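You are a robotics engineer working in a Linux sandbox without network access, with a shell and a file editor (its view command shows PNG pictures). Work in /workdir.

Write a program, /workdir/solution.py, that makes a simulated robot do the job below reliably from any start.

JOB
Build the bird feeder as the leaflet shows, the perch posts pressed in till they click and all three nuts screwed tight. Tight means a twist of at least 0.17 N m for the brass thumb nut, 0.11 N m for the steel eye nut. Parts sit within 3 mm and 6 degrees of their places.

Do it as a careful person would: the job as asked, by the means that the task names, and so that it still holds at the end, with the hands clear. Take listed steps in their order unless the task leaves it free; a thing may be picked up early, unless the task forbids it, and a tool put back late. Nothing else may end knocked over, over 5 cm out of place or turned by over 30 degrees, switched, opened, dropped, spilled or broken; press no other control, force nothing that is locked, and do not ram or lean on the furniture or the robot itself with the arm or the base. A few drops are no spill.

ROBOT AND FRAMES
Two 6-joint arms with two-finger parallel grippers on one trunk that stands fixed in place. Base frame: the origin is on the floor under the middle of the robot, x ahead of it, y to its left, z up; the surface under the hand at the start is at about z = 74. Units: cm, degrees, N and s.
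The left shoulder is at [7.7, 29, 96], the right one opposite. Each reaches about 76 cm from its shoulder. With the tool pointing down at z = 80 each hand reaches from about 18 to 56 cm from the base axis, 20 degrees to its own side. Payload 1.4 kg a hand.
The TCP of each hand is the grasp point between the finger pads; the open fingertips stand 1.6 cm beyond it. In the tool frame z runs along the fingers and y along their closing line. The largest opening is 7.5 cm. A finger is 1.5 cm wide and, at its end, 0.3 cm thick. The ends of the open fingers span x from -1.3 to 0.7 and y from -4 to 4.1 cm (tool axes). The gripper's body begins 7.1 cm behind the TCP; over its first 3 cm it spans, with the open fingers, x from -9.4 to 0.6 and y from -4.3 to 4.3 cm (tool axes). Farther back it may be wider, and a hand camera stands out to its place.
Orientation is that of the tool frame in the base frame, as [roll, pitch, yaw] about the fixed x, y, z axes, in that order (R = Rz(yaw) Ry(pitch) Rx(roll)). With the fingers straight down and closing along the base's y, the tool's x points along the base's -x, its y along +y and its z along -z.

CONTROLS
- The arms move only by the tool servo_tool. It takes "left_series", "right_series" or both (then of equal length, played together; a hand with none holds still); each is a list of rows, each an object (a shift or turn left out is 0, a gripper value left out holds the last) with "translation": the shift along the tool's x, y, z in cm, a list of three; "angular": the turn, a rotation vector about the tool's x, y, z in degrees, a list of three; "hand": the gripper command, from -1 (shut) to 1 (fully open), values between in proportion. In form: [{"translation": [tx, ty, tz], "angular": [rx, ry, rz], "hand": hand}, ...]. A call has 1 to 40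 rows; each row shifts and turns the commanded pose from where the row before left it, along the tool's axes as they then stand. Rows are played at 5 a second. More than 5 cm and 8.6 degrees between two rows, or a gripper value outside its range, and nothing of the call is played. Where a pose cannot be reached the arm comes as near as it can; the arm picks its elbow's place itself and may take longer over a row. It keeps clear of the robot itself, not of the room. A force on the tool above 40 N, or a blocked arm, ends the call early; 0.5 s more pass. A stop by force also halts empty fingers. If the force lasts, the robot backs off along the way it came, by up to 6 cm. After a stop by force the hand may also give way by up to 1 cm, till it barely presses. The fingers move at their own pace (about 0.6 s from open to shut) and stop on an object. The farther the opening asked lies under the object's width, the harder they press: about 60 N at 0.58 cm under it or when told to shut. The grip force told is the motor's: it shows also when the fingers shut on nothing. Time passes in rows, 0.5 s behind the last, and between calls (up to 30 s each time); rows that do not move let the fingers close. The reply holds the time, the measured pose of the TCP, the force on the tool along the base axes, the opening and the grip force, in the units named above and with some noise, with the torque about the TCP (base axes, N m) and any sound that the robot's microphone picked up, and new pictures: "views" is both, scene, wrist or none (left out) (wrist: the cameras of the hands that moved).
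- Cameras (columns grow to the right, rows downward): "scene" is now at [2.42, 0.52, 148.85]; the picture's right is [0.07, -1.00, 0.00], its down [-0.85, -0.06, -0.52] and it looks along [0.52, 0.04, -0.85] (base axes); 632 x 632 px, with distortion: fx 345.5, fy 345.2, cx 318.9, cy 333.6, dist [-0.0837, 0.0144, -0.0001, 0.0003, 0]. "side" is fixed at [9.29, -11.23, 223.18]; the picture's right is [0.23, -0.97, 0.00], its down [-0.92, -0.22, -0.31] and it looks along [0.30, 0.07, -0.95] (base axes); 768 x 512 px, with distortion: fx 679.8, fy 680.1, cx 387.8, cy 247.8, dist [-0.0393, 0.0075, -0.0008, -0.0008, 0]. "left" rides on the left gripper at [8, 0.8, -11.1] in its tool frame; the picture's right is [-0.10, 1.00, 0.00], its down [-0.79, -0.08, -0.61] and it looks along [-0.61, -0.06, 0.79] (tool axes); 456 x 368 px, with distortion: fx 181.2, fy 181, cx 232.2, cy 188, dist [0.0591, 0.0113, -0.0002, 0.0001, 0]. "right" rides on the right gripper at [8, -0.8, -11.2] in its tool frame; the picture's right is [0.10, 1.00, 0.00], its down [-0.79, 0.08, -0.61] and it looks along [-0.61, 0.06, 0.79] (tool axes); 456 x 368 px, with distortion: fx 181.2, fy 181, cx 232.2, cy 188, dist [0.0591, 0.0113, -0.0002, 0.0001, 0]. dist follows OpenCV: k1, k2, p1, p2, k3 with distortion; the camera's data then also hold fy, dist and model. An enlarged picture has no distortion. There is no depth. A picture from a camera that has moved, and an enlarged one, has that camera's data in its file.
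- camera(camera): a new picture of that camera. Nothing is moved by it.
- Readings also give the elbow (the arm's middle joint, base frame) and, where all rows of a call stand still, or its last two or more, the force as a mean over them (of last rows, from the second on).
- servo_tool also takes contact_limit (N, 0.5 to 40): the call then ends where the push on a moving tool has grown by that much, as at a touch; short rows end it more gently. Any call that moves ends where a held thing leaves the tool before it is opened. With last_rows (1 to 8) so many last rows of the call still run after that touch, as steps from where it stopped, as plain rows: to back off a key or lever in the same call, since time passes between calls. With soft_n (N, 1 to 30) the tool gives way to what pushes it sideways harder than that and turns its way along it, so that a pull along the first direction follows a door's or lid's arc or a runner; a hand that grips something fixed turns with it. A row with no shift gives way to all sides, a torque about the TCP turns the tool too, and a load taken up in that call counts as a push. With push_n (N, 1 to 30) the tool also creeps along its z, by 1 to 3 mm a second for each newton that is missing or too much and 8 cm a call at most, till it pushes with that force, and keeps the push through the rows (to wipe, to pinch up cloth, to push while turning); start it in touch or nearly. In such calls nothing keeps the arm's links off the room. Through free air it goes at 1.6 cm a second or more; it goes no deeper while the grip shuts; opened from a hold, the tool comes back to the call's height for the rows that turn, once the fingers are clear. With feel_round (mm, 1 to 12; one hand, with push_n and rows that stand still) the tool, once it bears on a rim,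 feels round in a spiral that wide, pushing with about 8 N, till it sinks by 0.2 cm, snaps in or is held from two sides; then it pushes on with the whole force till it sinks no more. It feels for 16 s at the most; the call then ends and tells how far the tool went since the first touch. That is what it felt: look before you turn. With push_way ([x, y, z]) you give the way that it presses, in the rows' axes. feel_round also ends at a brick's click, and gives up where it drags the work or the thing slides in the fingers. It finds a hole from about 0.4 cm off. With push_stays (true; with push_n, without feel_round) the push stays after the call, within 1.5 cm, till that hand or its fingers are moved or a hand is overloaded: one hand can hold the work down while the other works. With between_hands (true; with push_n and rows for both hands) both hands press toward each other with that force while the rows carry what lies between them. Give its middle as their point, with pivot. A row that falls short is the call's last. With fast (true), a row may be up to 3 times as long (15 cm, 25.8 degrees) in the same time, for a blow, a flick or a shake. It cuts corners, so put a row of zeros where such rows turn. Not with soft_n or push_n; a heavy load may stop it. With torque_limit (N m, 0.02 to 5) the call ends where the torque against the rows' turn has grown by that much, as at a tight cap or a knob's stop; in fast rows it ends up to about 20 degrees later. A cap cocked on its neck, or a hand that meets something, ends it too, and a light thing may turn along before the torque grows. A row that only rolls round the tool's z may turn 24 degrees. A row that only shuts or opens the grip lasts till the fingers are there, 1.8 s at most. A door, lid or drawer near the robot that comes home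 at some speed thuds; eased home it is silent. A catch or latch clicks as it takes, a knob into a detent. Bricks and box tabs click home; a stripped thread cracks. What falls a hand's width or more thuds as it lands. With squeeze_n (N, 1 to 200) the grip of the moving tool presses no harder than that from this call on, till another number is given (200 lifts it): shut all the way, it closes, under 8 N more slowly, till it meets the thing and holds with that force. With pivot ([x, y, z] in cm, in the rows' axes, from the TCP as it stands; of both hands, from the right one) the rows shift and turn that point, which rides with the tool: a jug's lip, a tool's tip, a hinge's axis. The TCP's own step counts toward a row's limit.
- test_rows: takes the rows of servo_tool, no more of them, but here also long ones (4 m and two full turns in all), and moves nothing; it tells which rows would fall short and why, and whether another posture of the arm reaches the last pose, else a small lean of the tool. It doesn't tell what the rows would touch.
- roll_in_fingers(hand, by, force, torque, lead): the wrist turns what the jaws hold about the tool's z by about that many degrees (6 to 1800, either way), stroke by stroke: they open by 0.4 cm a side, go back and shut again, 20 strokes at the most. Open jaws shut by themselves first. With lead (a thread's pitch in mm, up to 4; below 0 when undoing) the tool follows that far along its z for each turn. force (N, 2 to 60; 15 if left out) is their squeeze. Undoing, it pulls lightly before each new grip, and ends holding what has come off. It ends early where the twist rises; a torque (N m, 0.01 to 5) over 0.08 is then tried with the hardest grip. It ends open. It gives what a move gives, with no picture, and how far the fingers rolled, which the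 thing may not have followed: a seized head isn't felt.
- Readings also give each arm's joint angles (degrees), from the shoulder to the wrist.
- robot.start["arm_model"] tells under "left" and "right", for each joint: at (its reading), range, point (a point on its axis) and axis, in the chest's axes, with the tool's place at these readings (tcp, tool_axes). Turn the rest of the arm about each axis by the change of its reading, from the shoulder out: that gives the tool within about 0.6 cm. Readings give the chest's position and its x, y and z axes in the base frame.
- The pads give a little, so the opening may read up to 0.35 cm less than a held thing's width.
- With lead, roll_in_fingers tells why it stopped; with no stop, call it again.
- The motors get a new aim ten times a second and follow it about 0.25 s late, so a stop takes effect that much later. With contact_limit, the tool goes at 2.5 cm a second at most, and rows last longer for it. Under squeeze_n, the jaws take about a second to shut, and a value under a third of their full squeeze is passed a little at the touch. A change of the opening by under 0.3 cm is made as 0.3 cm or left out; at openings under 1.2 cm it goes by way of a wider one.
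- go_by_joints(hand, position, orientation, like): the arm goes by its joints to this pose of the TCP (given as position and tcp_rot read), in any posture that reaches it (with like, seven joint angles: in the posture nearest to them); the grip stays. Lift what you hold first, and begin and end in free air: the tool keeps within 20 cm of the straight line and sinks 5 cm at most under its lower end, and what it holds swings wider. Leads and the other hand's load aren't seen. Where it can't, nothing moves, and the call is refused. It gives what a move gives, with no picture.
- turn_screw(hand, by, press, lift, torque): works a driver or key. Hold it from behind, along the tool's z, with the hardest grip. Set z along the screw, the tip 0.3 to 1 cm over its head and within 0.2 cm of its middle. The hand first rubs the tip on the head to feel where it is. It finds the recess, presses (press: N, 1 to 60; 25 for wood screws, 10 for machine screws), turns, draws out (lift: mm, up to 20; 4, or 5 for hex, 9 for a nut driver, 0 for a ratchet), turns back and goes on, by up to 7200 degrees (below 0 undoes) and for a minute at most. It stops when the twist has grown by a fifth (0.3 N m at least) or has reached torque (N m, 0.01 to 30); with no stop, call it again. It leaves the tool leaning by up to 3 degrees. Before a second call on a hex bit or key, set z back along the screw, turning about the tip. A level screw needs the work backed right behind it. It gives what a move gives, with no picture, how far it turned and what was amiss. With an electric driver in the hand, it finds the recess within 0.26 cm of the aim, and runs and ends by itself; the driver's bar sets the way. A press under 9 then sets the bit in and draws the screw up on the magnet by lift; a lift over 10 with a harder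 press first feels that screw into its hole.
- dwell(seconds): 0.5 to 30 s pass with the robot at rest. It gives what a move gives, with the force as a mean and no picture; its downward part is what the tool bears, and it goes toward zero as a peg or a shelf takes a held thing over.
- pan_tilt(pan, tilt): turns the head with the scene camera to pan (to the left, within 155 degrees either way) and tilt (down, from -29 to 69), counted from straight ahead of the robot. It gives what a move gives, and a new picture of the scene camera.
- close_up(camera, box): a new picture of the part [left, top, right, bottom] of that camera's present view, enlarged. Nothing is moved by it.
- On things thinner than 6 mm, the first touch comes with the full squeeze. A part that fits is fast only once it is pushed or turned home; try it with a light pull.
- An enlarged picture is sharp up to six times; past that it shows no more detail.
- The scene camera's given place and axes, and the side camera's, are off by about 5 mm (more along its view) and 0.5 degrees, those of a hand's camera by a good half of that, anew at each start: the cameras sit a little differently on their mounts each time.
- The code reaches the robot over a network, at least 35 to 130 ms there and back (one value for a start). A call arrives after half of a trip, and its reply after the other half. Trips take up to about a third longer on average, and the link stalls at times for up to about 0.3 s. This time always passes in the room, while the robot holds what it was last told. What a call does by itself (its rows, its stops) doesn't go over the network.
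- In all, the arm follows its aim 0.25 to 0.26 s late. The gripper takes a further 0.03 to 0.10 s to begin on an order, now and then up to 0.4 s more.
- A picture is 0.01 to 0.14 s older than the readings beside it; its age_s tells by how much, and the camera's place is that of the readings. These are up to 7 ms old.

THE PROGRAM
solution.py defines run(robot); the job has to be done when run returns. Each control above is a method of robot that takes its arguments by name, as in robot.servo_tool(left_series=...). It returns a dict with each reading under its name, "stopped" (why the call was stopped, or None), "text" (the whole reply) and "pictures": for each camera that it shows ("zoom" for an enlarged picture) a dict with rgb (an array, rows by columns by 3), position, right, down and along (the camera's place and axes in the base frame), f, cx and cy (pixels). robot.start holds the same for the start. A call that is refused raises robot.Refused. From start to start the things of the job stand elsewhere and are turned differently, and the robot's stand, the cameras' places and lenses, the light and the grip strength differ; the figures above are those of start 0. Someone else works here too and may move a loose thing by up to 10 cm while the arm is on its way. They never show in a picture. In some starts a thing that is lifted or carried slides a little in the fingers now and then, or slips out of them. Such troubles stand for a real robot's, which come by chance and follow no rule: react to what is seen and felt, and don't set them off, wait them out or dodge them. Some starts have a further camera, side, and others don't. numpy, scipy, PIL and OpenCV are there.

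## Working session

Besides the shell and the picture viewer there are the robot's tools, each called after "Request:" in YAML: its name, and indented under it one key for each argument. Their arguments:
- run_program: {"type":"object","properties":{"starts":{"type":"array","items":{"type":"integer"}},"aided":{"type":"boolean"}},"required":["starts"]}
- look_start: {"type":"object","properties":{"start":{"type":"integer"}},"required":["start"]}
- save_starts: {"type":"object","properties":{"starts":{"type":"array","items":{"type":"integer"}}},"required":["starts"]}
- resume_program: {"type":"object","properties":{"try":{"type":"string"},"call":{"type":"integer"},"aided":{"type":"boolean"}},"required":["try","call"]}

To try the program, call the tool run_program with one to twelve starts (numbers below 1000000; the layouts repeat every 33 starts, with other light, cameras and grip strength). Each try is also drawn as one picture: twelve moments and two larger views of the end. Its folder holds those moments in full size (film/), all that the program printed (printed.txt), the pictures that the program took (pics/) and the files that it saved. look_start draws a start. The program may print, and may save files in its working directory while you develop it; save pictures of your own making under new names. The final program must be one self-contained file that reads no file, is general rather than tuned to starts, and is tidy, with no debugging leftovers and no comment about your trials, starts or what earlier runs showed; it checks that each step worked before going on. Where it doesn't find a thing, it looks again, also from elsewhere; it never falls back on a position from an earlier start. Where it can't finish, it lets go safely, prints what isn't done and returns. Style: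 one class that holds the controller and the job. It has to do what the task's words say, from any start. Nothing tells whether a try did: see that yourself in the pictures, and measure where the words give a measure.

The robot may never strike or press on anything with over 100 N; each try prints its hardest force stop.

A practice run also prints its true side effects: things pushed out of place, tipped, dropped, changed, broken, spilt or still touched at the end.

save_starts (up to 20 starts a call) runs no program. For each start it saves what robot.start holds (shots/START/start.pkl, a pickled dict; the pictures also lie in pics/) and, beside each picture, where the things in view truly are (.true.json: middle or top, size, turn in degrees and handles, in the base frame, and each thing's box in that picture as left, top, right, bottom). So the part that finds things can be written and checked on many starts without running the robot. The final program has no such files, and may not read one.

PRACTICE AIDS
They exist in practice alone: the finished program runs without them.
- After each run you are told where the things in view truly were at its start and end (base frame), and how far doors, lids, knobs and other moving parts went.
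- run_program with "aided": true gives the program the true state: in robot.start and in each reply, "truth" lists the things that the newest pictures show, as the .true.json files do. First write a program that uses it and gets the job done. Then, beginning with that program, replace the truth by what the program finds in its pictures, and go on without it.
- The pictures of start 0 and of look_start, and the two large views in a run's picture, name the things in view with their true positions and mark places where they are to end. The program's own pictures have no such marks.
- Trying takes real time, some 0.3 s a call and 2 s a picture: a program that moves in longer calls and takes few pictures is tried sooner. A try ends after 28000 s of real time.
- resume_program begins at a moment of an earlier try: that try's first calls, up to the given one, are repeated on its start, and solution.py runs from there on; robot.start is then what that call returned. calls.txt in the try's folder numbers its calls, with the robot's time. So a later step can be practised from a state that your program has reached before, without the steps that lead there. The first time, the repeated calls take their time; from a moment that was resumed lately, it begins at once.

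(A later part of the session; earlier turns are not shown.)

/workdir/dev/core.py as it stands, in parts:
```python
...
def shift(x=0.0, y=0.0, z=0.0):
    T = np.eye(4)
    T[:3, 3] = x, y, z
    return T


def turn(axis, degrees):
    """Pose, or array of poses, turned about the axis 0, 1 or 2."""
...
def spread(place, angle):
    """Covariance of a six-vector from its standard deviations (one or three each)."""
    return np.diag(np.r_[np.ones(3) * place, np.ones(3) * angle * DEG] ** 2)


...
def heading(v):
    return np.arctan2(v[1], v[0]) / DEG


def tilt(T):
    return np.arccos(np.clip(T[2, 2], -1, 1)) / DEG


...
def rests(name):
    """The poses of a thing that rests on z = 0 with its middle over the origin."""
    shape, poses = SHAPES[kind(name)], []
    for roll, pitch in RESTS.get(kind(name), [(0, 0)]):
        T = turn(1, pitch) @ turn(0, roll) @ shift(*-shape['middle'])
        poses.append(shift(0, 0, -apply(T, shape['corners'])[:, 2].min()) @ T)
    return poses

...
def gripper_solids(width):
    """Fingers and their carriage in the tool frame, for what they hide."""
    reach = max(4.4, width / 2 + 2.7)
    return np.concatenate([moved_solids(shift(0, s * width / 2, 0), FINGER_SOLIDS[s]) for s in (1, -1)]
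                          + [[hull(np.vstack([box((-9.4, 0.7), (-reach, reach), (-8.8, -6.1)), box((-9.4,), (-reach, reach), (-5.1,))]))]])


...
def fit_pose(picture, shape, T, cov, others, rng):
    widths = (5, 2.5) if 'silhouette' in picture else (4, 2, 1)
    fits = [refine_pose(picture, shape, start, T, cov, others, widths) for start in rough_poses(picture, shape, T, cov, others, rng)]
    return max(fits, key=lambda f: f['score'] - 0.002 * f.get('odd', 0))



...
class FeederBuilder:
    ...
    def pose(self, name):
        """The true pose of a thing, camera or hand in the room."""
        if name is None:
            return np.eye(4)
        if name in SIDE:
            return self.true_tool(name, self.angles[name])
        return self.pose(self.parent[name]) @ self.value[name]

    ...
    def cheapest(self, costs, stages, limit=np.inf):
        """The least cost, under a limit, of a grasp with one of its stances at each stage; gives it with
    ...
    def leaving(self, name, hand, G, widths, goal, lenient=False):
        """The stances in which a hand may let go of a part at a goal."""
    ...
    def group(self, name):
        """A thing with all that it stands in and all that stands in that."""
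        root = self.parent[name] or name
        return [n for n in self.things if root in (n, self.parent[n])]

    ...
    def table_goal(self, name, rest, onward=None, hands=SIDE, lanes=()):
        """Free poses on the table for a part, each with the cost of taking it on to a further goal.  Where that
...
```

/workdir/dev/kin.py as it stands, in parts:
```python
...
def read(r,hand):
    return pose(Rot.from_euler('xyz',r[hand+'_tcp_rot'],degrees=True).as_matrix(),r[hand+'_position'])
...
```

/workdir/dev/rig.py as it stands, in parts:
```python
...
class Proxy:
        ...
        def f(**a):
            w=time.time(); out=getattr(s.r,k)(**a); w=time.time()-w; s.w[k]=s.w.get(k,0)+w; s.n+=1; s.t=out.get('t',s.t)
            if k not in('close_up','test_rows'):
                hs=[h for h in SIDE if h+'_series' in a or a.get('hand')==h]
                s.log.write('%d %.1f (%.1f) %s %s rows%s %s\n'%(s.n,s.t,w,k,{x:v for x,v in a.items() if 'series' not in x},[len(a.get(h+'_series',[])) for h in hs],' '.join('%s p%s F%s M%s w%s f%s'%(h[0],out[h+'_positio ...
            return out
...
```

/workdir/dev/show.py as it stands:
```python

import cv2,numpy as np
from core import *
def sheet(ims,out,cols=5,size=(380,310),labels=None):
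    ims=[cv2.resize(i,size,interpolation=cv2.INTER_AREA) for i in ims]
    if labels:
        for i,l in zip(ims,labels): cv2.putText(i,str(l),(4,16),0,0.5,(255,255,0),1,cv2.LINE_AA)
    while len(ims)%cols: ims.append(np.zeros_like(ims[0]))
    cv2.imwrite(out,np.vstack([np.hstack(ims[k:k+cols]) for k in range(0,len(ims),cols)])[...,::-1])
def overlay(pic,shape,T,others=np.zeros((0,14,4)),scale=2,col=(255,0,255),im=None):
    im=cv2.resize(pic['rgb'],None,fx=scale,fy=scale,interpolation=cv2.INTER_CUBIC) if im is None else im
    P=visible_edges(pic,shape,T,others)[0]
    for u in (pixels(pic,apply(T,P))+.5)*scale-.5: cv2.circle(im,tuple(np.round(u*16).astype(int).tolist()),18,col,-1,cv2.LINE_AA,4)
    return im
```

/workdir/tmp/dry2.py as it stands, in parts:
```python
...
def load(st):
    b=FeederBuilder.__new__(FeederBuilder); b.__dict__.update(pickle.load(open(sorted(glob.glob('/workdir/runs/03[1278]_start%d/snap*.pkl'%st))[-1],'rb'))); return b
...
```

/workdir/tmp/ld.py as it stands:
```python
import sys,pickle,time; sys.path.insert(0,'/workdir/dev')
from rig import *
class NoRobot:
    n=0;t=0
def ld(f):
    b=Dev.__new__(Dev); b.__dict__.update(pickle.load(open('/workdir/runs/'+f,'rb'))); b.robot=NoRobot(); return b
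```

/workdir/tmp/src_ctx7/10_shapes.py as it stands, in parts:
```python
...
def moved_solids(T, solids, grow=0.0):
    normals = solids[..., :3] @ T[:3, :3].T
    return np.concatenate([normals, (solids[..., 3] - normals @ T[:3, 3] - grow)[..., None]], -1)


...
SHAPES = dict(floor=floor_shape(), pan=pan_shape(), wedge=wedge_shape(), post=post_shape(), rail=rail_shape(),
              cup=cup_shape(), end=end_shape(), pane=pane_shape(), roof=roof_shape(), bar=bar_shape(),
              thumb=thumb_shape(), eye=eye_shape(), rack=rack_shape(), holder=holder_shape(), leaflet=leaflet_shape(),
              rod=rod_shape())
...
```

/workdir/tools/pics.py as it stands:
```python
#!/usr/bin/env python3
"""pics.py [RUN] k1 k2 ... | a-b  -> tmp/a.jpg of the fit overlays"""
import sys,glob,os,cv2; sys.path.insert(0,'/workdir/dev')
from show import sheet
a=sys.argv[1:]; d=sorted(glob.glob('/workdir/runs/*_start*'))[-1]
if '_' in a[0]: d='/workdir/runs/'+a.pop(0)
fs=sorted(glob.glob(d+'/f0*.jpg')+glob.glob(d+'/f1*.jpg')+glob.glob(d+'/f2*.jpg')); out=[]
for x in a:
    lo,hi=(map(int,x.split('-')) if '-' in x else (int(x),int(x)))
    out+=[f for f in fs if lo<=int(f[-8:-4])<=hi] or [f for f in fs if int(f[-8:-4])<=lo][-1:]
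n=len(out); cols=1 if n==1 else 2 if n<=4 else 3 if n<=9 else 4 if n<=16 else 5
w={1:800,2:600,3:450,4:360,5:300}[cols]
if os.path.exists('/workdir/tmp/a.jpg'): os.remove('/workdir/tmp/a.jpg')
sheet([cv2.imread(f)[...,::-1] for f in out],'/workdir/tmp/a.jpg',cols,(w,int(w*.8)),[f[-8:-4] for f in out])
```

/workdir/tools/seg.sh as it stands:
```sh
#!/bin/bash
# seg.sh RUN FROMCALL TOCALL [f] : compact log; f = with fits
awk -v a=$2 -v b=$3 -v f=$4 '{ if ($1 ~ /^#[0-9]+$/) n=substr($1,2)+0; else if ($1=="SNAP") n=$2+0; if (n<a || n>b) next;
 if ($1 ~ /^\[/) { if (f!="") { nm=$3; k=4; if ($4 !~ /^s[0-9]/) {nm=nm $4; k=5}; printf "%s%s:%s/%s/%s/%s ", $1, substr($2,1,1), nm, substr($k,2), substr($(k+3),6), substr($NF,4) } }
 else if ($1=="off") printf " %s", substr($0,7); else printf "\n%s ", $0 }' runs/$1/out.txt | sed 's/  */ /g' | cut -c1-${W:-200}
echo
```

View /workdir/tmp/a.jpg

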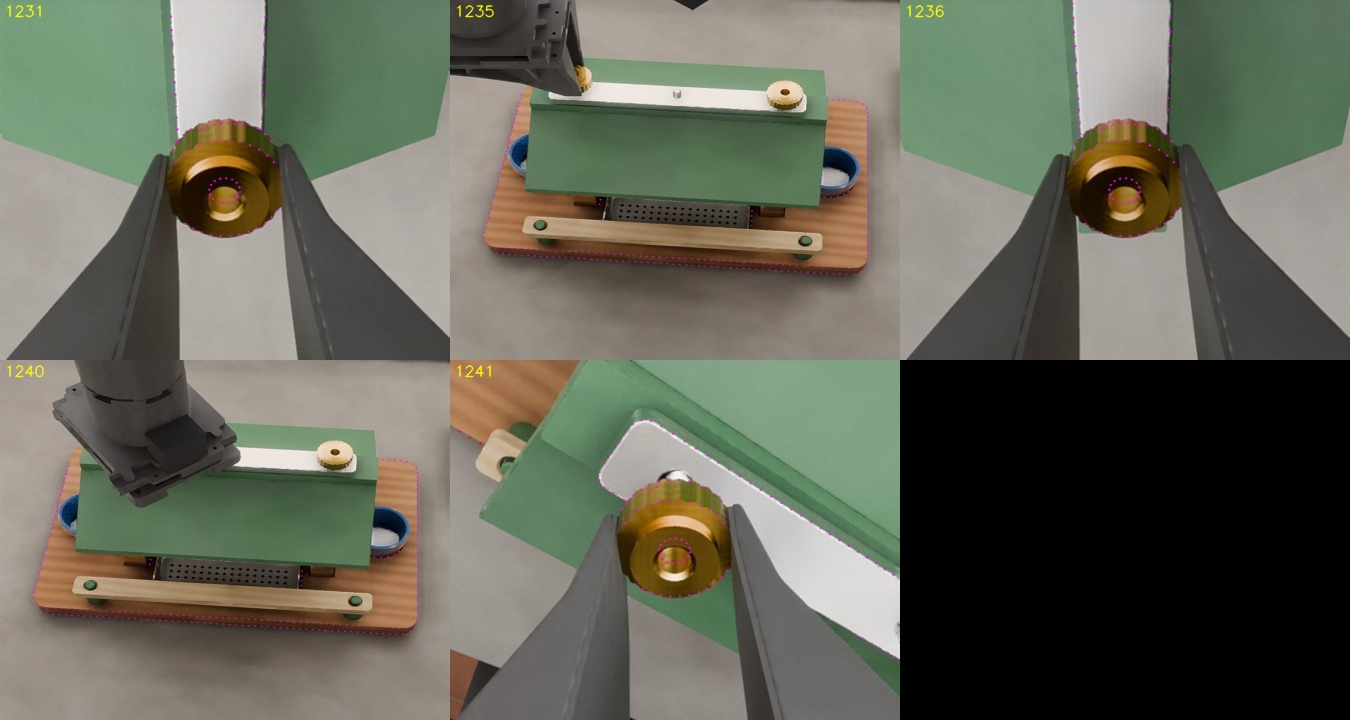

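```bash
cd /workdir && python3 - <<'E'
import cv2,glob,numpy as np
a=[cv2.imread(f)[:620,:1130] for f in ('runs/045_start44/survey428.jpg','runs/045_start78/survey616.jpg')]
cv2.imwrite('tmp/a.jpg',np.vstack(a))
E
cat src/35_search.py | sed -n 95,200p
```

```text
        """Free places in the rack or holder where a thing may stand."""
        if name == 'rack':
            return [self.pose(n) @ inv(SLOTS['end'][0]) for n in self.things if kind(n) == 'end']
        stand = STANDS.get(kind(name))
        places = [self.pose(stand) @ T for T in SLOTS[kind(name)]] if stand in self.things else []
        return [T for T in places if not self.taken(name, T)]

    def taken(self, name, T):
        """Whether a known thing already is where another would be at T."""
        middle = apply(T, self.shape(name)['middle'])
        for other in [n for n in self.things if kind(n) != 'rod' and n != name]:
            planes = moved_solids(self.pose(other), self.shape(other)['solids'], 0.25 * (other not in HOLLOW))
            if np.linalg.norm(apply(self.pose(other), self.shape(other)['middle']) - middle) < 1.5 or (planes @ [*middle, 1]).max(1).min() < 0:
                return True
        return False

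    def settle_in_stands(self):
        """Ties what stands in a slot to its rack or holder."""
        for name in self.things:
            stand = STANDS.get(kind(name))
            if stand in self.things and self.parent[name] is None:
                for slot in SLOTS[kind(name)]:
                    T = self.nearest_alike(name, self.pose(stand) @ slot, self.pose(name))
                    far, turned = apart(T, self.pose(name))
                    if far < 1.5 and turned < 10:
                        self.loosen(name, spread((0, 0, 0.3), 1))
                        self.attach(name, stand)
                        self.measure(name, stand, inv(self.pose(stand)) @ T, spread((0.15, 0.15, 0.03), 1.5))

    def nearest_alike(self, name, T, near):
        """Of the poses in which a thing looks as it does at T, the one nearest to another."""
        R = T[:3, :3].T @ near[:3, :3]
        yaw = heading((R[0, 0] + R[1, 1], R[1, 0] - R[0, 1]))
        span = self.shape(name)['headings']
        return T @ turn(2, yaw if kind(name) in ROUND else span * round(yaw / span))

    def confirm(self, name, camera, poses, place, yaw, needed):
        """Takes a close look at some poses that a thing may have, and enters the best if it fits.  A part that
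        was lost may also lie askew, or on the floor."""
        shape = self.shape(name)
        picture = self.zoom(camera, apply(poses[0], shape['corners']), 1.5)
        if picture is None:
            return False
        poses = [self.nearest_alike(name, T, self.value[name]) for T in poses] if name in self.home else poses
        trials = [(T, ()) for T in poses] + [(T, (0.5, 7)) for T in poses if name in self.value and kind(name) in PLACES]
        fits = [self.fit(picture, name, T, level_spread(T, shape['middle'], place, yaw, *askew)) for T, askew in trials]
        scores = [f['score'] + 0.15 * (f['colour'] - 0.6) - 0.3 * (1 - f['part']) ** 2 - 0.05 * bool(askew) for f, (_, askew) in zip(fits, trials)]
        found, (T, askew) = fits[np.argmax(scores)], trials[np.argmax(scores)]
        self.note('confirm', name, np.round(scores, 2), 'needs %.2f colour %.2f part %.2f' % (needed, found['colour'], found['part']))
        if max(scores) < max(needed, 0.55 if name == 'holder' else 0.38) or found['part'] < 0.25 or found['colour'] < 0.15 - 0.09 * (found['score'] > 0.65) \
                or self.taken(name, self.pose(self.eye(camera)) @ found['pose']):
            return False
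        on_floor = kind(name) in PLACES and self.over_floor(name, T)
        self.enter(name, T, level_spread(T, shape['middle'], 2, 15, *((0.5, 7) if on_floor else askew)))
        self.things.append(name)
        self.accept(picture, name, found)
        if on_floor:
            self.attach(name, 'floor')
        self.settle_in_stands()
        for k, u in enumerate((7.4, -7.4) if name == 'floor' and 'rod 1' not in self.things else ()):
            self.things.append(f'rod {k + 1}')
            self.seated(f'rod {k + 1}', shift(u, 0, 0), spread((0.02, 0.02, 0.03), 0.05))
        return True

    def over_floor(self, name, T):
        return 'floor' in self.things and (np.abs(apply(inv(self.pose('floor')) @ T, self.shape(name)['middle'])) < [15, 9.5, 99]).all()

    def seated(self, name, place, play):
        self.seat[name] = place
        self.enter(name, place, play, 'floor')

    def survey(self):
        """One sharp picture of the whole work area from the head."""
        tiles = [self.zoom('scene', box(x, y, (TABLE,))) for x in ((16, 46), (46, 88)) for y in ((-58, -20), (-20, 20), (20, 58))]
        return mosaic(self.zoom('scene', np.vstack([AREA, [[92, 0, 102]]])), tiles)

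    def forget(self, name):
        self.things.remove(name)
        self.mirages.append((kind(name), apply(self.pose(name), self.shape(name)['middle'])))
        self.seat.pop(name, None)
        self.fast.discard(name)
        self.enter(name, self.pose(name), spread(1, 1))

    def take_stock(self):
        """Parks the arms, checks from the head that things are where they were, and looks for the others."""
        for hand in SIDE:
            self.park(hand)
        picture = self.survey()
        for name in [n for n in self.things if kind(n) not in ('rod', 'leaflet') and self.parent[n] not in SIDE]:
            if name in HOLLOW:
                self.follow(name)
            elif self.refit(picture, name) is False and self.inspect('scene', name) is False:
                self.forget(name)
        self.search_thoroughly(picture, THINGS)
        self.note('survey', picture)

    def search_thoroughly(self, picture, names):
        """Searches for things as they are laid out, and for those that were lost also as they may have fallen:
        straight into their places, on the table, or on the floor."""
        def lost():
            return [n for n in names if n in self.value and n not in self.things and 'floor' in self.things]

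        for name in [n for n in lost() if kind(n) in PLACES and kind(n) not in NUTS]:
            for T in self.pose('floor') @ np.array(self.free_places(name)):
                if np.linalg.norm((T - self.pose(name))[:2, 3]) < 2 and name not in self.things:
                    self.confirm(name, picture['camera'], [self.nearest_alike(name, T, self.pose(name))], 0.4, 3, 0.55)
```

View /workdir/tmp/a.jpg

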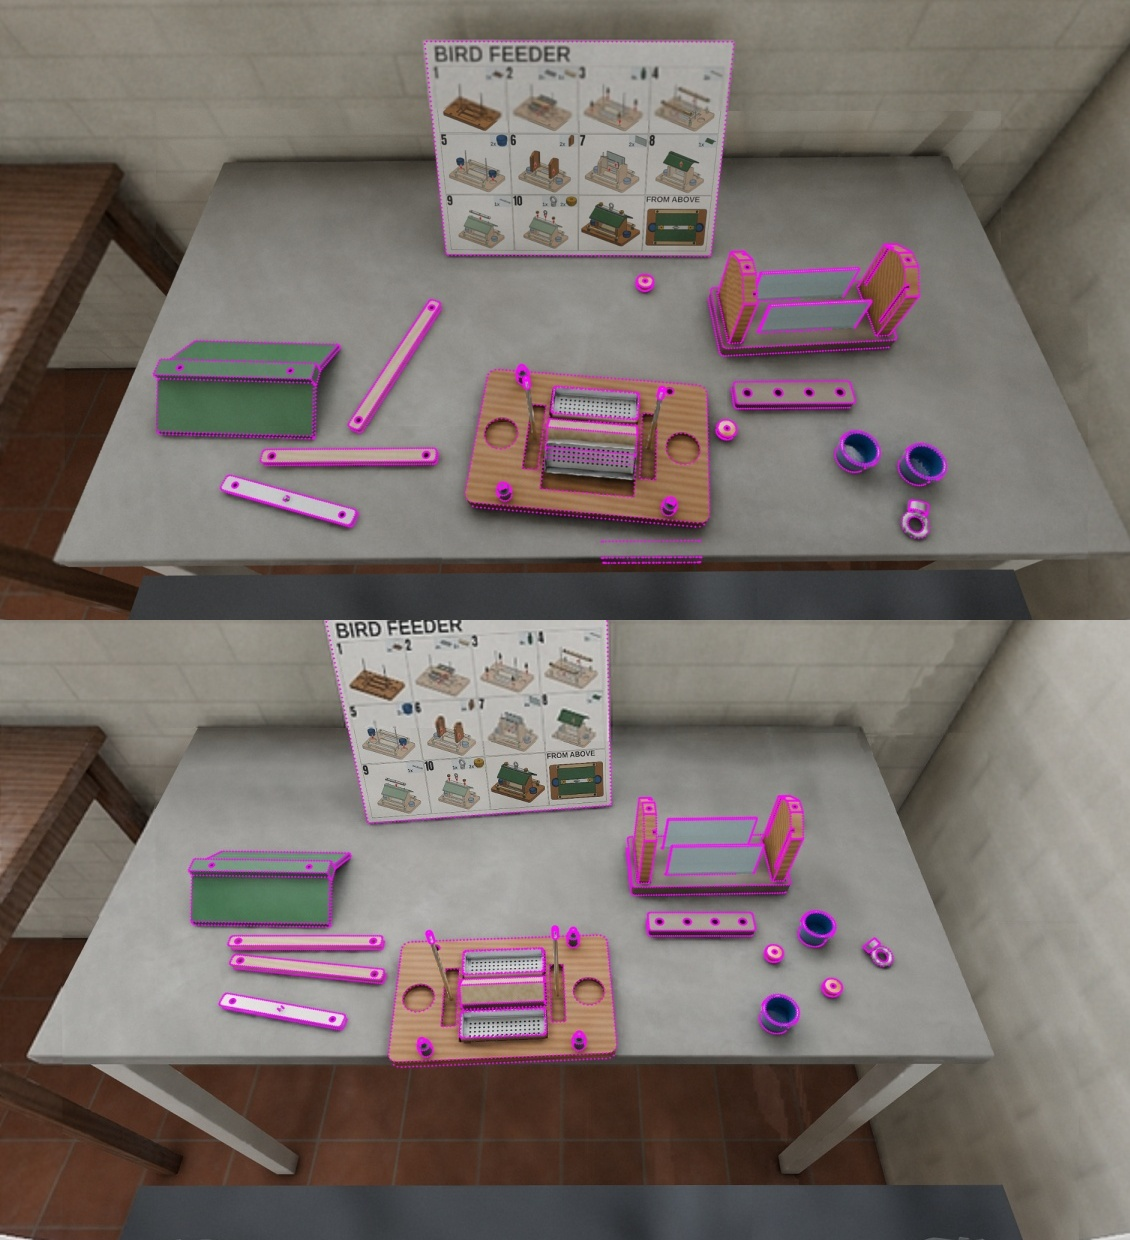

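```bash
cd /workdir && K=$(W=5000 tools/seg.sh 045_start44 120 382 f | grep -o "\[[0-9]*\]s:floor" | tr -dc '0-9\n' | awk 'NR%3==1' | head -20 | paste -sd' '); echo $K; python3 tools/pics.py 045_start44 $K
```

```text
74 109 112 133 163 172 199 210
```

View /workdir/tmp/a.jpg

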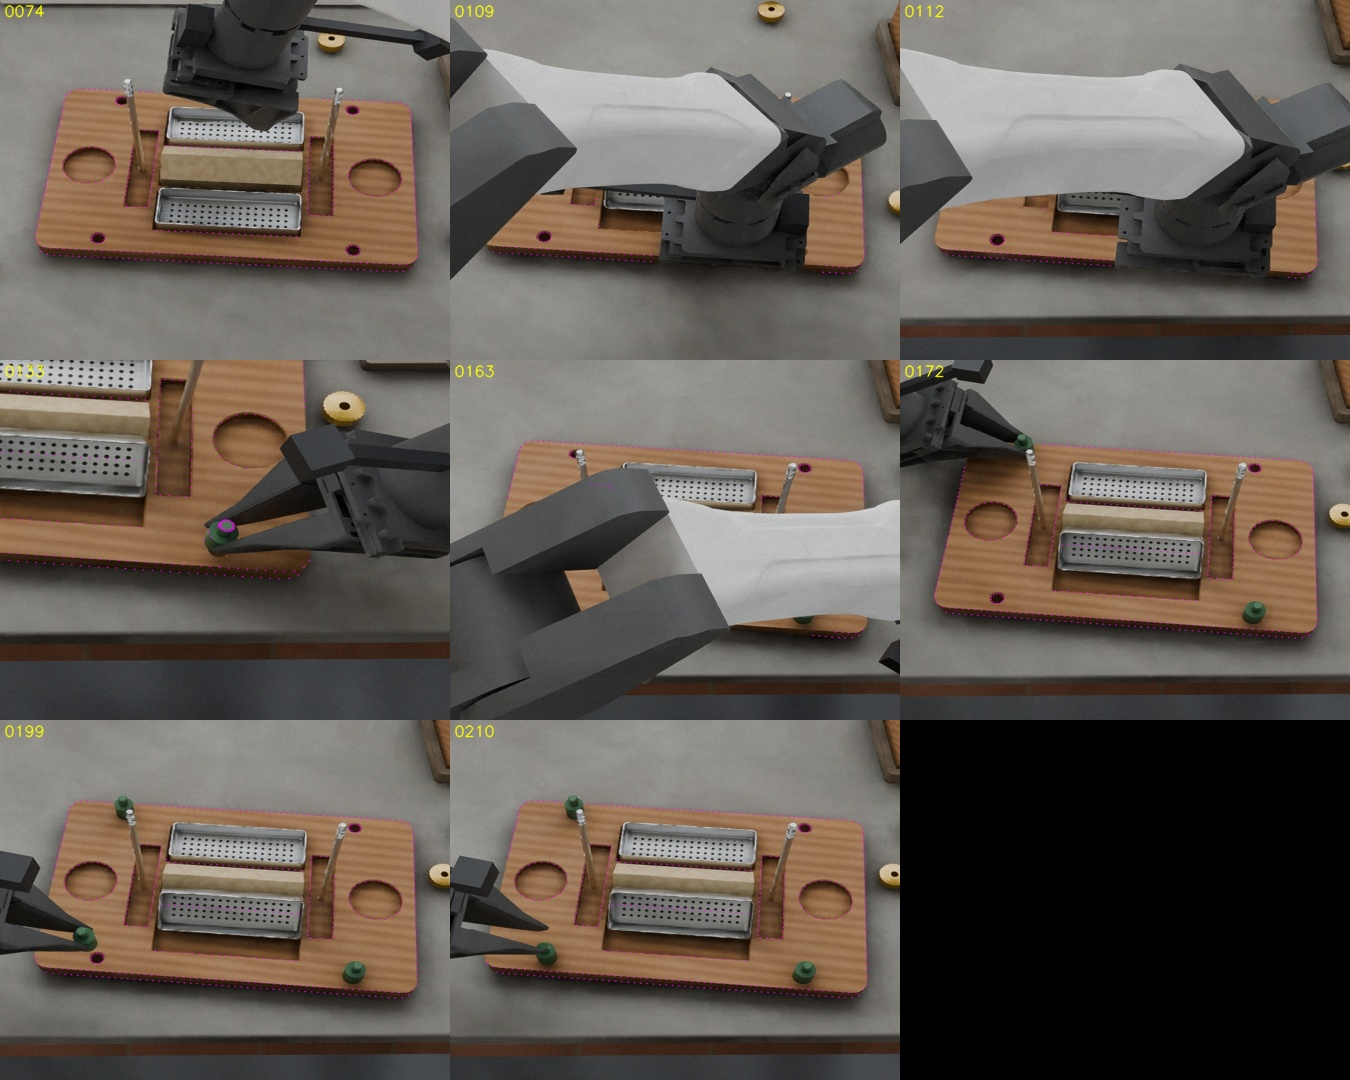

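```bash
cd /workdir && cat > tmp/t1.py <<'E'
exec(open('tmp/ld.py').read())
b=ld('045_start44/snap0369.pkl')
print({n:np.round(b.pose(n)[:3,3],1).tolist() for n in ('post 4','rack','holder','floor','leaflet')}, np.round(b.pose('post 4')[:3,2],2))
b=ld('045_start44/snap0382.pkl'); b.setbacks=0
n='post 4'; hand='right'
print(np.round(inv(b.value[n]),2))
for k,rest in enumerate(rests(n)):
    goal=b.table_goal(n,rest)
    for height in (0.35,0.8,1.5,2.5):
        higher = dict(goal, poses=shift(0, 0, height) @ goal['poses'])
        st=b.leaving(n, hand, inv(b.value[n])[None], np.array([b.width[hand]]), higher, True)
        print(k,height,(st['cost']<np.inf).sum(), b.cheapest(np.zeros(1),[st]))
b=ld('045_start78/snap0569.pkl'); b.setbacks=0
print({n:np.round(b.pose(n)[:3,3],1).tolist() for n in ('post 4','rack','holder','floor','leaflet')}, np.round(b.pose('post 4')[:3,2],2), heading(b.pose('rack')[:2,0]))
E
python3 tmp/t1.py; python3 - <<'E'
import cv2,glob
print(glob.glob('/workdir/runs/045_start78/hunt*'))
E
W=200 tools/seg.sh 045_start78 290 470 | grep -v "^SNAP\|press\|closed\|before" | head -40
```

```text
{'post 4': [69.9, -47.7, 74.8], 'rack': [55.3, -32.7, 74.0], 'holder': [42.5, -29.6, 74.0], 'floor': [35.0, -2.0, 74.1], 'leaflet': [67.8, -0.1, 74.0]} [0.59 0.81 0.  ]
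[[-0.    1.    0.   -0.  ]
 [-0.86 -0.   -0.52  0.9 ]
 [-0.52 -0.    0.86  1.23]
 [ 0.    0.    0.    1.  ]]
0 0.35 81 None
0 0.8 81 None
0 1.5 80 (np.float64(11.986590414443393), np.int64(0), [np.int64(163)])
0 2.5 80 (np.float64(10.581066701826185), np.int64(0), [np.int64(163)])
1 0.35 0 None
1 0.8 0 None
1 1.5 0 None
1 2.5 0 None
2 0.35 80 (np.float64(9.294800380038991), np.int64(0), [np.int64(74)])
2 0.8 80 (np.float64(9.270613526955868), np.int64(0), [np.int64(21)])
2 1.5 80 (np.float64(9.244891864564432), np.int64(0), [np.int64(74)])
2 2.5 79 (np.float64(9.244891864564432), np.int64(0), [np.int64(74)])
[]

#290 301s confirm pan 2 [0.35 0.45 0.45 0.26] needs 0.50 colour 0.77 part 0.88 
#291 301s confirm pan 2 [0.07 0.06 0.16 0.08] needs 0.52 colour 0.86 part 0.87 
missing ['leaflet', 'post 4', 'pan 2'] 
#291 301s MOVE pan 1 left fit cost 1.9 w4.0 tilt 5 slant 0 to [48.96 10.34 75.12] grasp at [-3.71 0. 2.69] 
#302 324s in hand [-0. -0.01 0.05 -0.33 0.41 0.65] 
#303 324s carry pan 1 zmax 83 off [ 0.01 -0.04 1.03 0.01 -0.01 0.9 ] off [ 0.04 0. 0.28 0.04 -0.02 0.25] off [-0.1 -0.01 0.12 -0.1 0. 0.06]
#312 336s probed 0.64 [0.3, -0.8, 0.0] [0.03, 0.03, -0.01] off [-0.02 -0.02 0.17 -0.02 -0.01 0.1 ] off [-0.34 0.09 0.57 -0.35 -0.01 0.21]
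#318 339s left at [True] True 
#329 347s confirm post 4 [0.29 0.26 0.27 0.33] needs 0.44 colour 0.94 part 1.03 
#330 347s confirm post 4 [0.32 0.46 0.29 0.28] needs 0.45 colour 0.62 part 1.01 
#331 347s confirm pan 2 [0.29 0.35 0.35 0.21] needs 0.46 colour 0.46 part 1.00 
#332 347s confirm pan 2 [0.32 0.3 0.25 0.74] needs 0.47 colour 0.91 part 1.00 
missing ['leaflet'] 
#332 347s MOVE pan 2 right table cost 6.7 w4.0 tilt 0 slant 0 to [ 42. -12. 74.] grasp at [-0.1 0. 1.95] 
#344 369s in hand [-0.05 0.01 0.11 0.2 0.3 0.01] 
#344 369s carry pan 2 zmax 80 
#349 376s put [-0.11 -0.01 -0.02 -0. 0. -0. ] [2.0, -0.3, 6.4] 
#353 379s MOVE pan 2 left fit cost 6.3 w0.1 tilt 20 slant 0 to [58.76 10.81 75.1 ] grasp at [-5.63 -0.14 2.72] 
#365 401s in hand [ 0.09 -0.03 0. 0.17 0.28 -0.09] 
#366 401s carry pan 2 RRT off [-0.07 -0.13 0.86 -0.07 -0.12 0.87] off [0.17 0.25 0.39 0.17 0.27 0.45] off [0.19 0.23 0.23 0.19 0.25 0.29] off [0.18 0.24 0.13 0.18 0.28 0.19]
#379 420s probed 0.57 [-1.2, 1.4, 1.4] [-0.15, 0.0, 0.03] off [0.45 0.05 0.23 0.44 0.14 0.69] off [ 0.04 -0.05 1.08 0.04 -0.02 1.13] off [ 0.09 -0.09 0.23 0.09 -0.06 0.3 ] off [ 0.01 -0.05 0.04 0.01 0
#388 430s probed 0.66 [-1.6, 1.3, -0.4] [0.0, 0.0, 0.02] off [ 0.02 -0.2 0.25 0.02 -0.04 -0.1 ] off [-0.08 -0.14 0.08 -0.08 -0.07 -0.01]
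#394 433s left at [True] True 
#405 447s in hand [ 0.03 -0.01 -0.06 -0.62 -2.4 -0.57] 
#405 447s carry post 3 zmax 81 
#410 454s put [ 0. 0.2 -0.01 0.01 0. -0. ] [-0.6, 1.1, 1.9] 
#414 458s drag floor [-10. -1. 0.] ('pan 1', 'left', np.float64(1.9862811182459312)) 
#425 470s dragged [51.19 10.23 74.13] -87.22217954745473 [3.0, 0.4, -1.3] 
#427 472s dragged [47.26 9.87 74.13] -87.53948748810349 [4.4, -0.1, -0.7] 
#429 474s dragged [44.03 9.62 74.13] -87.41680389513388 [4.2, 0.1, -2.0] 
#433 477s MOVE post 3 right fit cost 0.4 w1.6 tilt 0 slant 0 to [36.29 -0.74 75.11] grasp at [ 0.1 -0. 2.6] 
#444 498s in hand [ 0.04 -0.01 0.16 0.41 0.65 0.01] 
#445 498s carry post 3 zmax 82 off [-0.03 -0.05 1.1 ] off [ 0.05 -0.03 0.11]
#453 511s probed 0.62 [-1.5, -1.4, -0.3] [-0.04, 0.02, -0.07] off [-0.05 0.05 0.13] off [-0.06 -0. 0.19]
#459 514s left at [True] True 
Traceback (most recent call last):
  File "/workdir/tmp/t1.py", line 14, in <module>
    print({n:np.round(b.pose(n)[:3,3],1).tolist() for n in ('post 4','rack','holder','floor','leaflet')}, np.round(b.pose('post 4')[:3,2],2), heading(b.pose('rack')[:2,0]))
                      ~~~~~~^^^
  File "/workdir/dev/core.py", line 1117, in pose
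    return self.pose(self.parent[name]) @ self.value[name]
                     ~~~~~~~~~~~^^^^^^
KeyError: 'leaflet'
```

```bash
cd /workdir && cat > tmp/t1.py <<'E'
exec(open('tmp/ld.py').read())
b=ld('045_start78/snap0569.pkl'); b.setbacks=0
print({n:np.round(b.pose(n)[:3,3],1).tolist() for n in ('post 4','rack','holder','floor')}, np.round(b.pose('post 4')[:3,2],2), heading(b.pose('rack')[:2,0]), b.parent['post 4'])
E
python3 tmp/t1.py; sed -n 1,94p src/35_search.py; sed -n 200,254p src/35_search.py
```

```text
{'post 4': [92.9, 12.3, 74.8], 'rack': [69.2, -21.5, 73.9], 'holder': [57.3, -19.3, 74.0], 'floor': [44.2, 9.6, 74.1]} [-0.98  0.22 -0.  ] -88.65374104504258 None

    # ------------------------------------------------------------ finding things

    def learn_table(self, picture):
        """Notes how the table looks to a camera."""
        on_table = np.zeros(picture['rgb'].shape[:2], np.uint8)
        blot(on_table, picture, apply(inv(self.pose(self.eye(picture['camera']))), box((28, 66), (-48, 48), (TABLE,))), 1)
        seen = tones(picture)[on_table > 0][::7]
        seen = seen[seen[:, 0] > np.percentile(seen[:, 0], 85) - 0.5]
        tone = np.median(seen, 0)
        for _ in range(4):
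            tone = np.median(seen[np.argsort(np.abs(seen - tone)[:, 1:].sum(1))[:len(seen) // 2]], 0)
        self.table_tone[picture['camera']] = tone

    def learn_extent(self, picture):
        """Notes the usable part of the table: what the things span, and what is seen to be bare in front of them."""
        outline = np.vstack([self.footprint(n, self.pose(n)) for n in self.things])
        ahead = np.arange(max(outline[..., 0].min(), 20), 18, -1.0)
        uv = pixels(picture, apply(inv(self.pose('scene')), box(ahead, range(-36, 37, 4), (TABLE,))))
        off = sample(tones(picture), uv.reshape(len(ahead), -1, 2)) - self.table_tone['scene']
        bare = (np.abs(off) < [0.35, 0.1, 0.06]).all(2).mean(1) > 0.8
        edge = ahead[np.argmin(np.r_[bare[:-1], False])] + 2
        front = np.float32([[[edge, -36]], [[edge, 36]]])[:2 * (edge < ahead[0])]
        back = np.float32([[[outline[..., 0].max() - 6, y]] for y in (outline[..., 1].min(), outline[..., 1].max())])
        self.table = cv2.convexHull(np.vstack([outline, front, back]))

    def unexplained(self, picture, things):
        """A mask of what the robot and some known things do not hide."""
        view = inv(self.pose(self.eye(picture['camera'])))
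        mask = np.ones(picture['rgb'].shape[:2], np.uint8)
        blot(mask, picture, apply(view, PLATE), 0, 4)
        for name in things:
            T = view @ self.pose(name)
            for piece in self.shape(name)['pieces']:
                blot(mask, picture, apply(T, piece), 0, 1 + 0.3 * picture['f'] / max(T[2, 3], 10))
        for h in SIDE:
            F = self.true_links(h)
            bodies = [apply(F[link], corners) for link, corners, _ in ARM_PIECES[h] + [(6, CARRIAGE, None)] if h != picture['camera']]
            for s in (1, -1):
                bodies.append(apply(F[6] @ shift(0, s * self.width[h] / 2, 0), FINGER_CORNERS * [1, s, 1]))
            for corners in bodies:
                blot(mask, picture, apply(view, corners), 0, 4 + 0.015 * picture['f'] * (picture['camera'] == 'scene'))
        return mask > 0

    def search(self, picture, names, any_way_up=False, on_floor=False):
        """Looks in a picture for those of the named things whose place is not known: on the table, or
        else on the feeder's floor."""
        camera, view = picture['camera'], self.pose(self.eye(picture['camera']))
        relative = tones(picture) - self.table_tone[camera]
        striking = standing_out(picture, picture['f'] / (1.2 * (view[2, 3] - TABLE)))
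        in_area = np.zeros(relative.shape[:2], np.uint8)
        blot(in_area, picture, apply(inv(view), apply(self.pose('floor'), SHAPES['floor']['corners']) if on_floor else AREA), 1)
        likes, matches = {}, {}
        for name in [n for n in names if n not in self.things]:
            shape, colour = self.shape(name), self.shape(name)['colour']
            if colour not in likes:
                likes[colour] = likeness(relative, colour) * (striking if colour in ('steel', 'paper') else 1)
            beds = ['floor'] + ['pan'] * (colour != 'steel') if on_floor else []
            like, free = likes[colour], self.unexplained(picture, [n for n in self.things if kind(n) not in beds])
            places = [T for T in self.slots(name) if name == 'rack' or
                      sample(like, pixels(picture, apply(inv(view) @ T, shape['edges'][None, :, :3]))).mean() > 0.1]
            if any(self.confirm(name, camera, [T], 0.25, 1.5, 0.4) for T in places) or (kind(name) == 'pane' and not any_way_up):
                continue
            ways = rests(name)[:None if any_way_up or kind(name) == 'post' else 1]
            if on_floor:
                ways = [shift(0, 0, SHAPES['floor']['size'][2]) @ T for T in ways]
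            elif kind(name) == 'end' and not any_way_up:
                ways = [shift(0, 0, HOLLOW['rack']) @ T for T in ways]
            keys = []
            for area, window in patches(free & (in_area > 0) & (like > 0.4), 3)[:10]:
                scale = picture['f'] / apply(inv(view), ground(picture, view, (window[:2] + window[2:]) / 2, TABLE))[2]
                if area > 0.05 * np.prod(np.sort(shape['size'])[1:]) * scale ** 2:
                    key = (kind(name),) + tuple(window)
                    if key not in matches:
                        matches[key] = match_shape(picture, view, shape, ways, window, like, free)
                    keys += [key] if matches[key] and matches[key][0][0] > 0.45 else []
            for key in sorted(keys, key=lambda key: 0.2 * self.times_missed(name, matches[key][0][1]) - matches[key][0][0])[:3]:
                poses, best = [], matches[key][0][0]
                for score, T in matches.pop(key):
                    if score > best - 0.15 and all(self.differ(T, other) for other in poses):
                        poses.append(T)
                matches[key] = []
                if self.confirm(name, camera, poses[:4], 0.25 + 0.02 * shape['size'].max(), 4, 0.66 - 0.3 * best):
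                    break

    def times_missed(self, name, T):
        """How often a thing of this kind has turned out not to be near a pose."""
        return sum(sort == kind(name) and np.linalg.norm(middle - apply(T, self.shape(name)['middle'])) < 3 for sort, middle in self.mirages)

    def differ(self, A, B):
        far, turned = apart(A, B)
        return far > 0.8 or turned > 20

    def slots(self, name):
                    self.confirm(name, picture['camera'], [self.nearest_alike(name, T, self.pose(name))], 0.4, 3, 0.55)
        self.search(picture, names)
        for on_floor in (False, True):
            if lost():
                self.search(picture, lost(), True, on_floor)

    def table_points(self):
        """Points just over the bare table, and which of them the head cannot see well."""
        P = box(range(17, 82, 2), range(-54, 55, 2), (TABLE + 0.7,))
        for name in [n for n in self.things if self.parent[n] is None]:
            P = P[gaps_between(P[:, None, :2], self.footprint(name, self.pose(name))[:, 0]) > 0.7]
        view = inv(self.pose('scene'))
        solids = [moved_solids(view @ self.pose(n), self.shape(n)['solids'], 0.4) for n in self.things if self.parent[n] not in SIDE]
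        return P, hidden(apply(view, P), np.concatenate(solids + [moved_solids(view, PLATE_SOLID, 1.0)]))

    def viewpoints(self, points):
        """Postures for a look with a hand's camera, as (hand, joint readings, which of some points it sees)."""
        obstacles, found = self.obstacles(), []
        for hand, s in SIDE.items():
            T = np.array([shift(6, 30 * s, z) @ turn(2, -s * swing) @ shift(out) @ turn(1, 180 - lean) @ turn(2, roll)
                          for z, swing, out, lean, roll in itertools.product(
                              (96, 104), range(-30, 81, 15), (24, 34, 44, 54, 62), (0, 25, 50), (0, 70, -70))])
            T = T[joint_room(self.angles_for(hand, T)) > 5]
            for tool in T[np.minimum(*self.clearances(hand, T, 7.5, obstacles)) > 2.5] if not self.held(hand) else []:
                view = inv(tool @ self.value[hand + ' eye'])
                P = apply(view, points)
                seen = (np.abs(P[:, 0]) < 0.9 * P[:, 2]) & (np.abs(P[:, 1] + 0.25 * P[:, 2]) < 0.55 * P[:, 2])
                seen &= np.linalg.norm(P, axis=1) < 40
                if seen.any():
                    solids = [moved_solids(view, np.array([o[2] for o in obstacles]), 0.3), moved_solids(view @ tool, gripper_solids(7.5), 0.3)]
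                    seen[seen] = ~hidden(P[seen], np.concatenate(solids))
                    found.append((hand, self.angles_for(hand, tool), seen))
        return found

    def hunt(self, names):
        """Looks for one of some things: from the head, then with the hands, first where the head cannot see."""
        self.take_stock()
        points, blind = self.table_points()
        worth, views = np.where(blind, 1, 0.03), []
        for _ in range(14):
            if any(n in self.things for n in names):
                return
            views = views or self.viewpoints(points)
            hand, q, seen = max(views, key=lambda view: worth[view[2]].sum())
            self.park(OTHER[hand])
            self.go(hand, q, 7.5)
            self.look_around(hand)
            best = points[seen & (worth >= 0.5 * worth[seen].max())]
            for side in (best[best[:, 1] <= np.median(best[:, 1])], best[best[:, 1] > np.median(best[:, 1])]):
                picture = self.zoom(hand, side, 4)
                if picture is not None:
                    self.search_thoroughly(picture, THINGS)
                    self.note('hunted', picture)
            worth[seen] *= 0.01
        raise Trouble(f'no {kind(names[0])} is to be seen')
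```

```bash
cd /workdir && cat > tmp/t2.py <<'E'
exec(open('tmp/ld.py').read())
import glob,re
rng=np.random.default_rng(0)
FL=shift(0,0,0.93)@turn(0,180)@shift(0,0,-0.93)
for d in sorted(glob.glob('runs/045_start*')):
    out=open(d+'/out.txt').read()
    ks=[int(m.group(1)) for m in re.finditer(r'\[(\d+)\] (?:left|right) thumb \d s[^\n]*\n#\d+ \S+ in hand',out)]
    for k in ks:
        try: D=pickle.load(open(d+'/f%04d.pkl'%k,'rb'))
        except Exception as e: print(k,'none'); continue
        pic,view,n=D['pic'],inv(D['view']),D['name']; h=pic['camera']
        scr=moved_solids(view@D['poses'][h],gripper_solids(D['width'][h]),0.1)
        r=[fit_pose(pic,SHAPES['thumb'],view@D['poses'][n]@F,spread(0.15,2),scr,rng) for F in (np.eye(4),FL)]
        print(d[9:],k,n,'tilt %.0f'%tilt(D['poses'][n]),['%.2f n%d'%(f['score'],f['count']) for f in r])
E
python3 tmp/t2.py; sed -n 158,166p src/10_shapes.py
```

```text
start35 160 thumb 1 tilt 0 ['0.63 n61', '0.49 n78']
start35 734 thumb 1 tilt 1 ['0.70 n71', '0.43 n72']
start35 850 thumb 2 tilt 0 ['0.74 n73', '0.45 n74']
start35 860 thumb 2 tilt 0 ['0.66 n62', '0.52 n81']
start36 816 thumb 1 tilt 0 ['0.67 n61', '0.57 n80']
start36 906 thumb 2 tilt 1 ['0.69 n70', '0.50 n72']
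start37 773 thumb 2 tilt 0 ['0.64 n61', '0.57 n79']
start37 868 thumb 1 tilt 0 ['0.68 n73', '0.46 n54']
start37 878 thumb 1 tilt 0 ['0.62 n63', '0.50 n78']
start40 749 thumb 1 tilt 1 ['0.64 n62', '0.55 n78']
start40 840 thumb 2 tilt 1 ['0.66 n61', '0.52 n78']
start40 850 thumb 2 tilt 0 ['0.67 n63', '0.53 n79']
start41 804 thumb 2 tilt 1 ['0.68 n67', '0.43 n71']
start41 904 thumb 1 tilt 0 ['0.64 n64', '0.49 n81']
start41 914 thumb 1 tilt 0 ['0.64 n61', '0.54 n78']
start42 876 thumb 1 tilt 1 ['0.66 n71', '0.41 n73']
start42 990 thumb 2 tilt 0 ['0.65 n72', '0.41 n71']
start42 1000 thumb 2 tilt 0 ['0.68 n63', '0.53 n78']
start43 825 thumb 1 tilt 0 ['0.22 n59', '0.26 n80']
start43 916 thumb 2 tilt 0 ['0.65 n50', '0.51 n70']
start43 926 thumb 2 tilt 0 ['0.59 n64', '0.56 n81']
start43 1192 thumb 2 tilt 0 ['0.64 n52', '0.67 n78']
start43 1202 thumb 2 tilt 0 ['0.56 n60', '0.71 n78']
start43 1480 thumb 2 tilt 0 ['0.54 n59', '0.72 n78']
start43 1758 thumb 2 tilt 0 ['0.53 n61', '0.74 n80']
start50 734 thumb 1 tilt 1 ['0.65 n64', '0.60 n81']
start50 825 thumb 2 tilt 1 ['0.71 n67', '0.49 n70']
start50 896 thumb 2 tilt 1 ['0.66 n70', '0.47 n74']
start72 572 thumb 1 tilt 0 ['0.59 n61', '0.51 n80']
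start72 869 thumb 1 tilt 1 ['0.66 n66', '0.47 n75']
start72 969 thumb 2 tilt 0 ['0.62 n79', '0.37 n75']
start72 979 thumb 2 tilt 0 ['0.62 n60', '0.48 n81']
start78 76 thumb 2 tilt 1 ['0.67 n71', '0.43 n71']
def thumb_shape(hub=0.9, outer=1.23, low=0.48, high=1.38, hole=0.33):
    edges = lathe([(0, 0), (hub, 0), (hub, low), (outer, low), (outer, high), (0, high)], 0.15, 36)
    return make_shape(edges + rim(circle(hole, corners=16), high, 1, hole=True),
                      drums((hub, 0, low), (outer, low, high)), 'brass')


def eye_shape(collar=1.0, high=1.11, centre=2.69, ring=1.28, wire=0.33, hole=0.33):
    points = np.insert(circle(ring, (0, centre)), 1, 0, 1)
    edges = lathe([(0, 0), (collar, 0), (collar, high), (0, high)], 0.15, 28) + rim(circle(hole, corners=10), 0, 1, -1, True)
```

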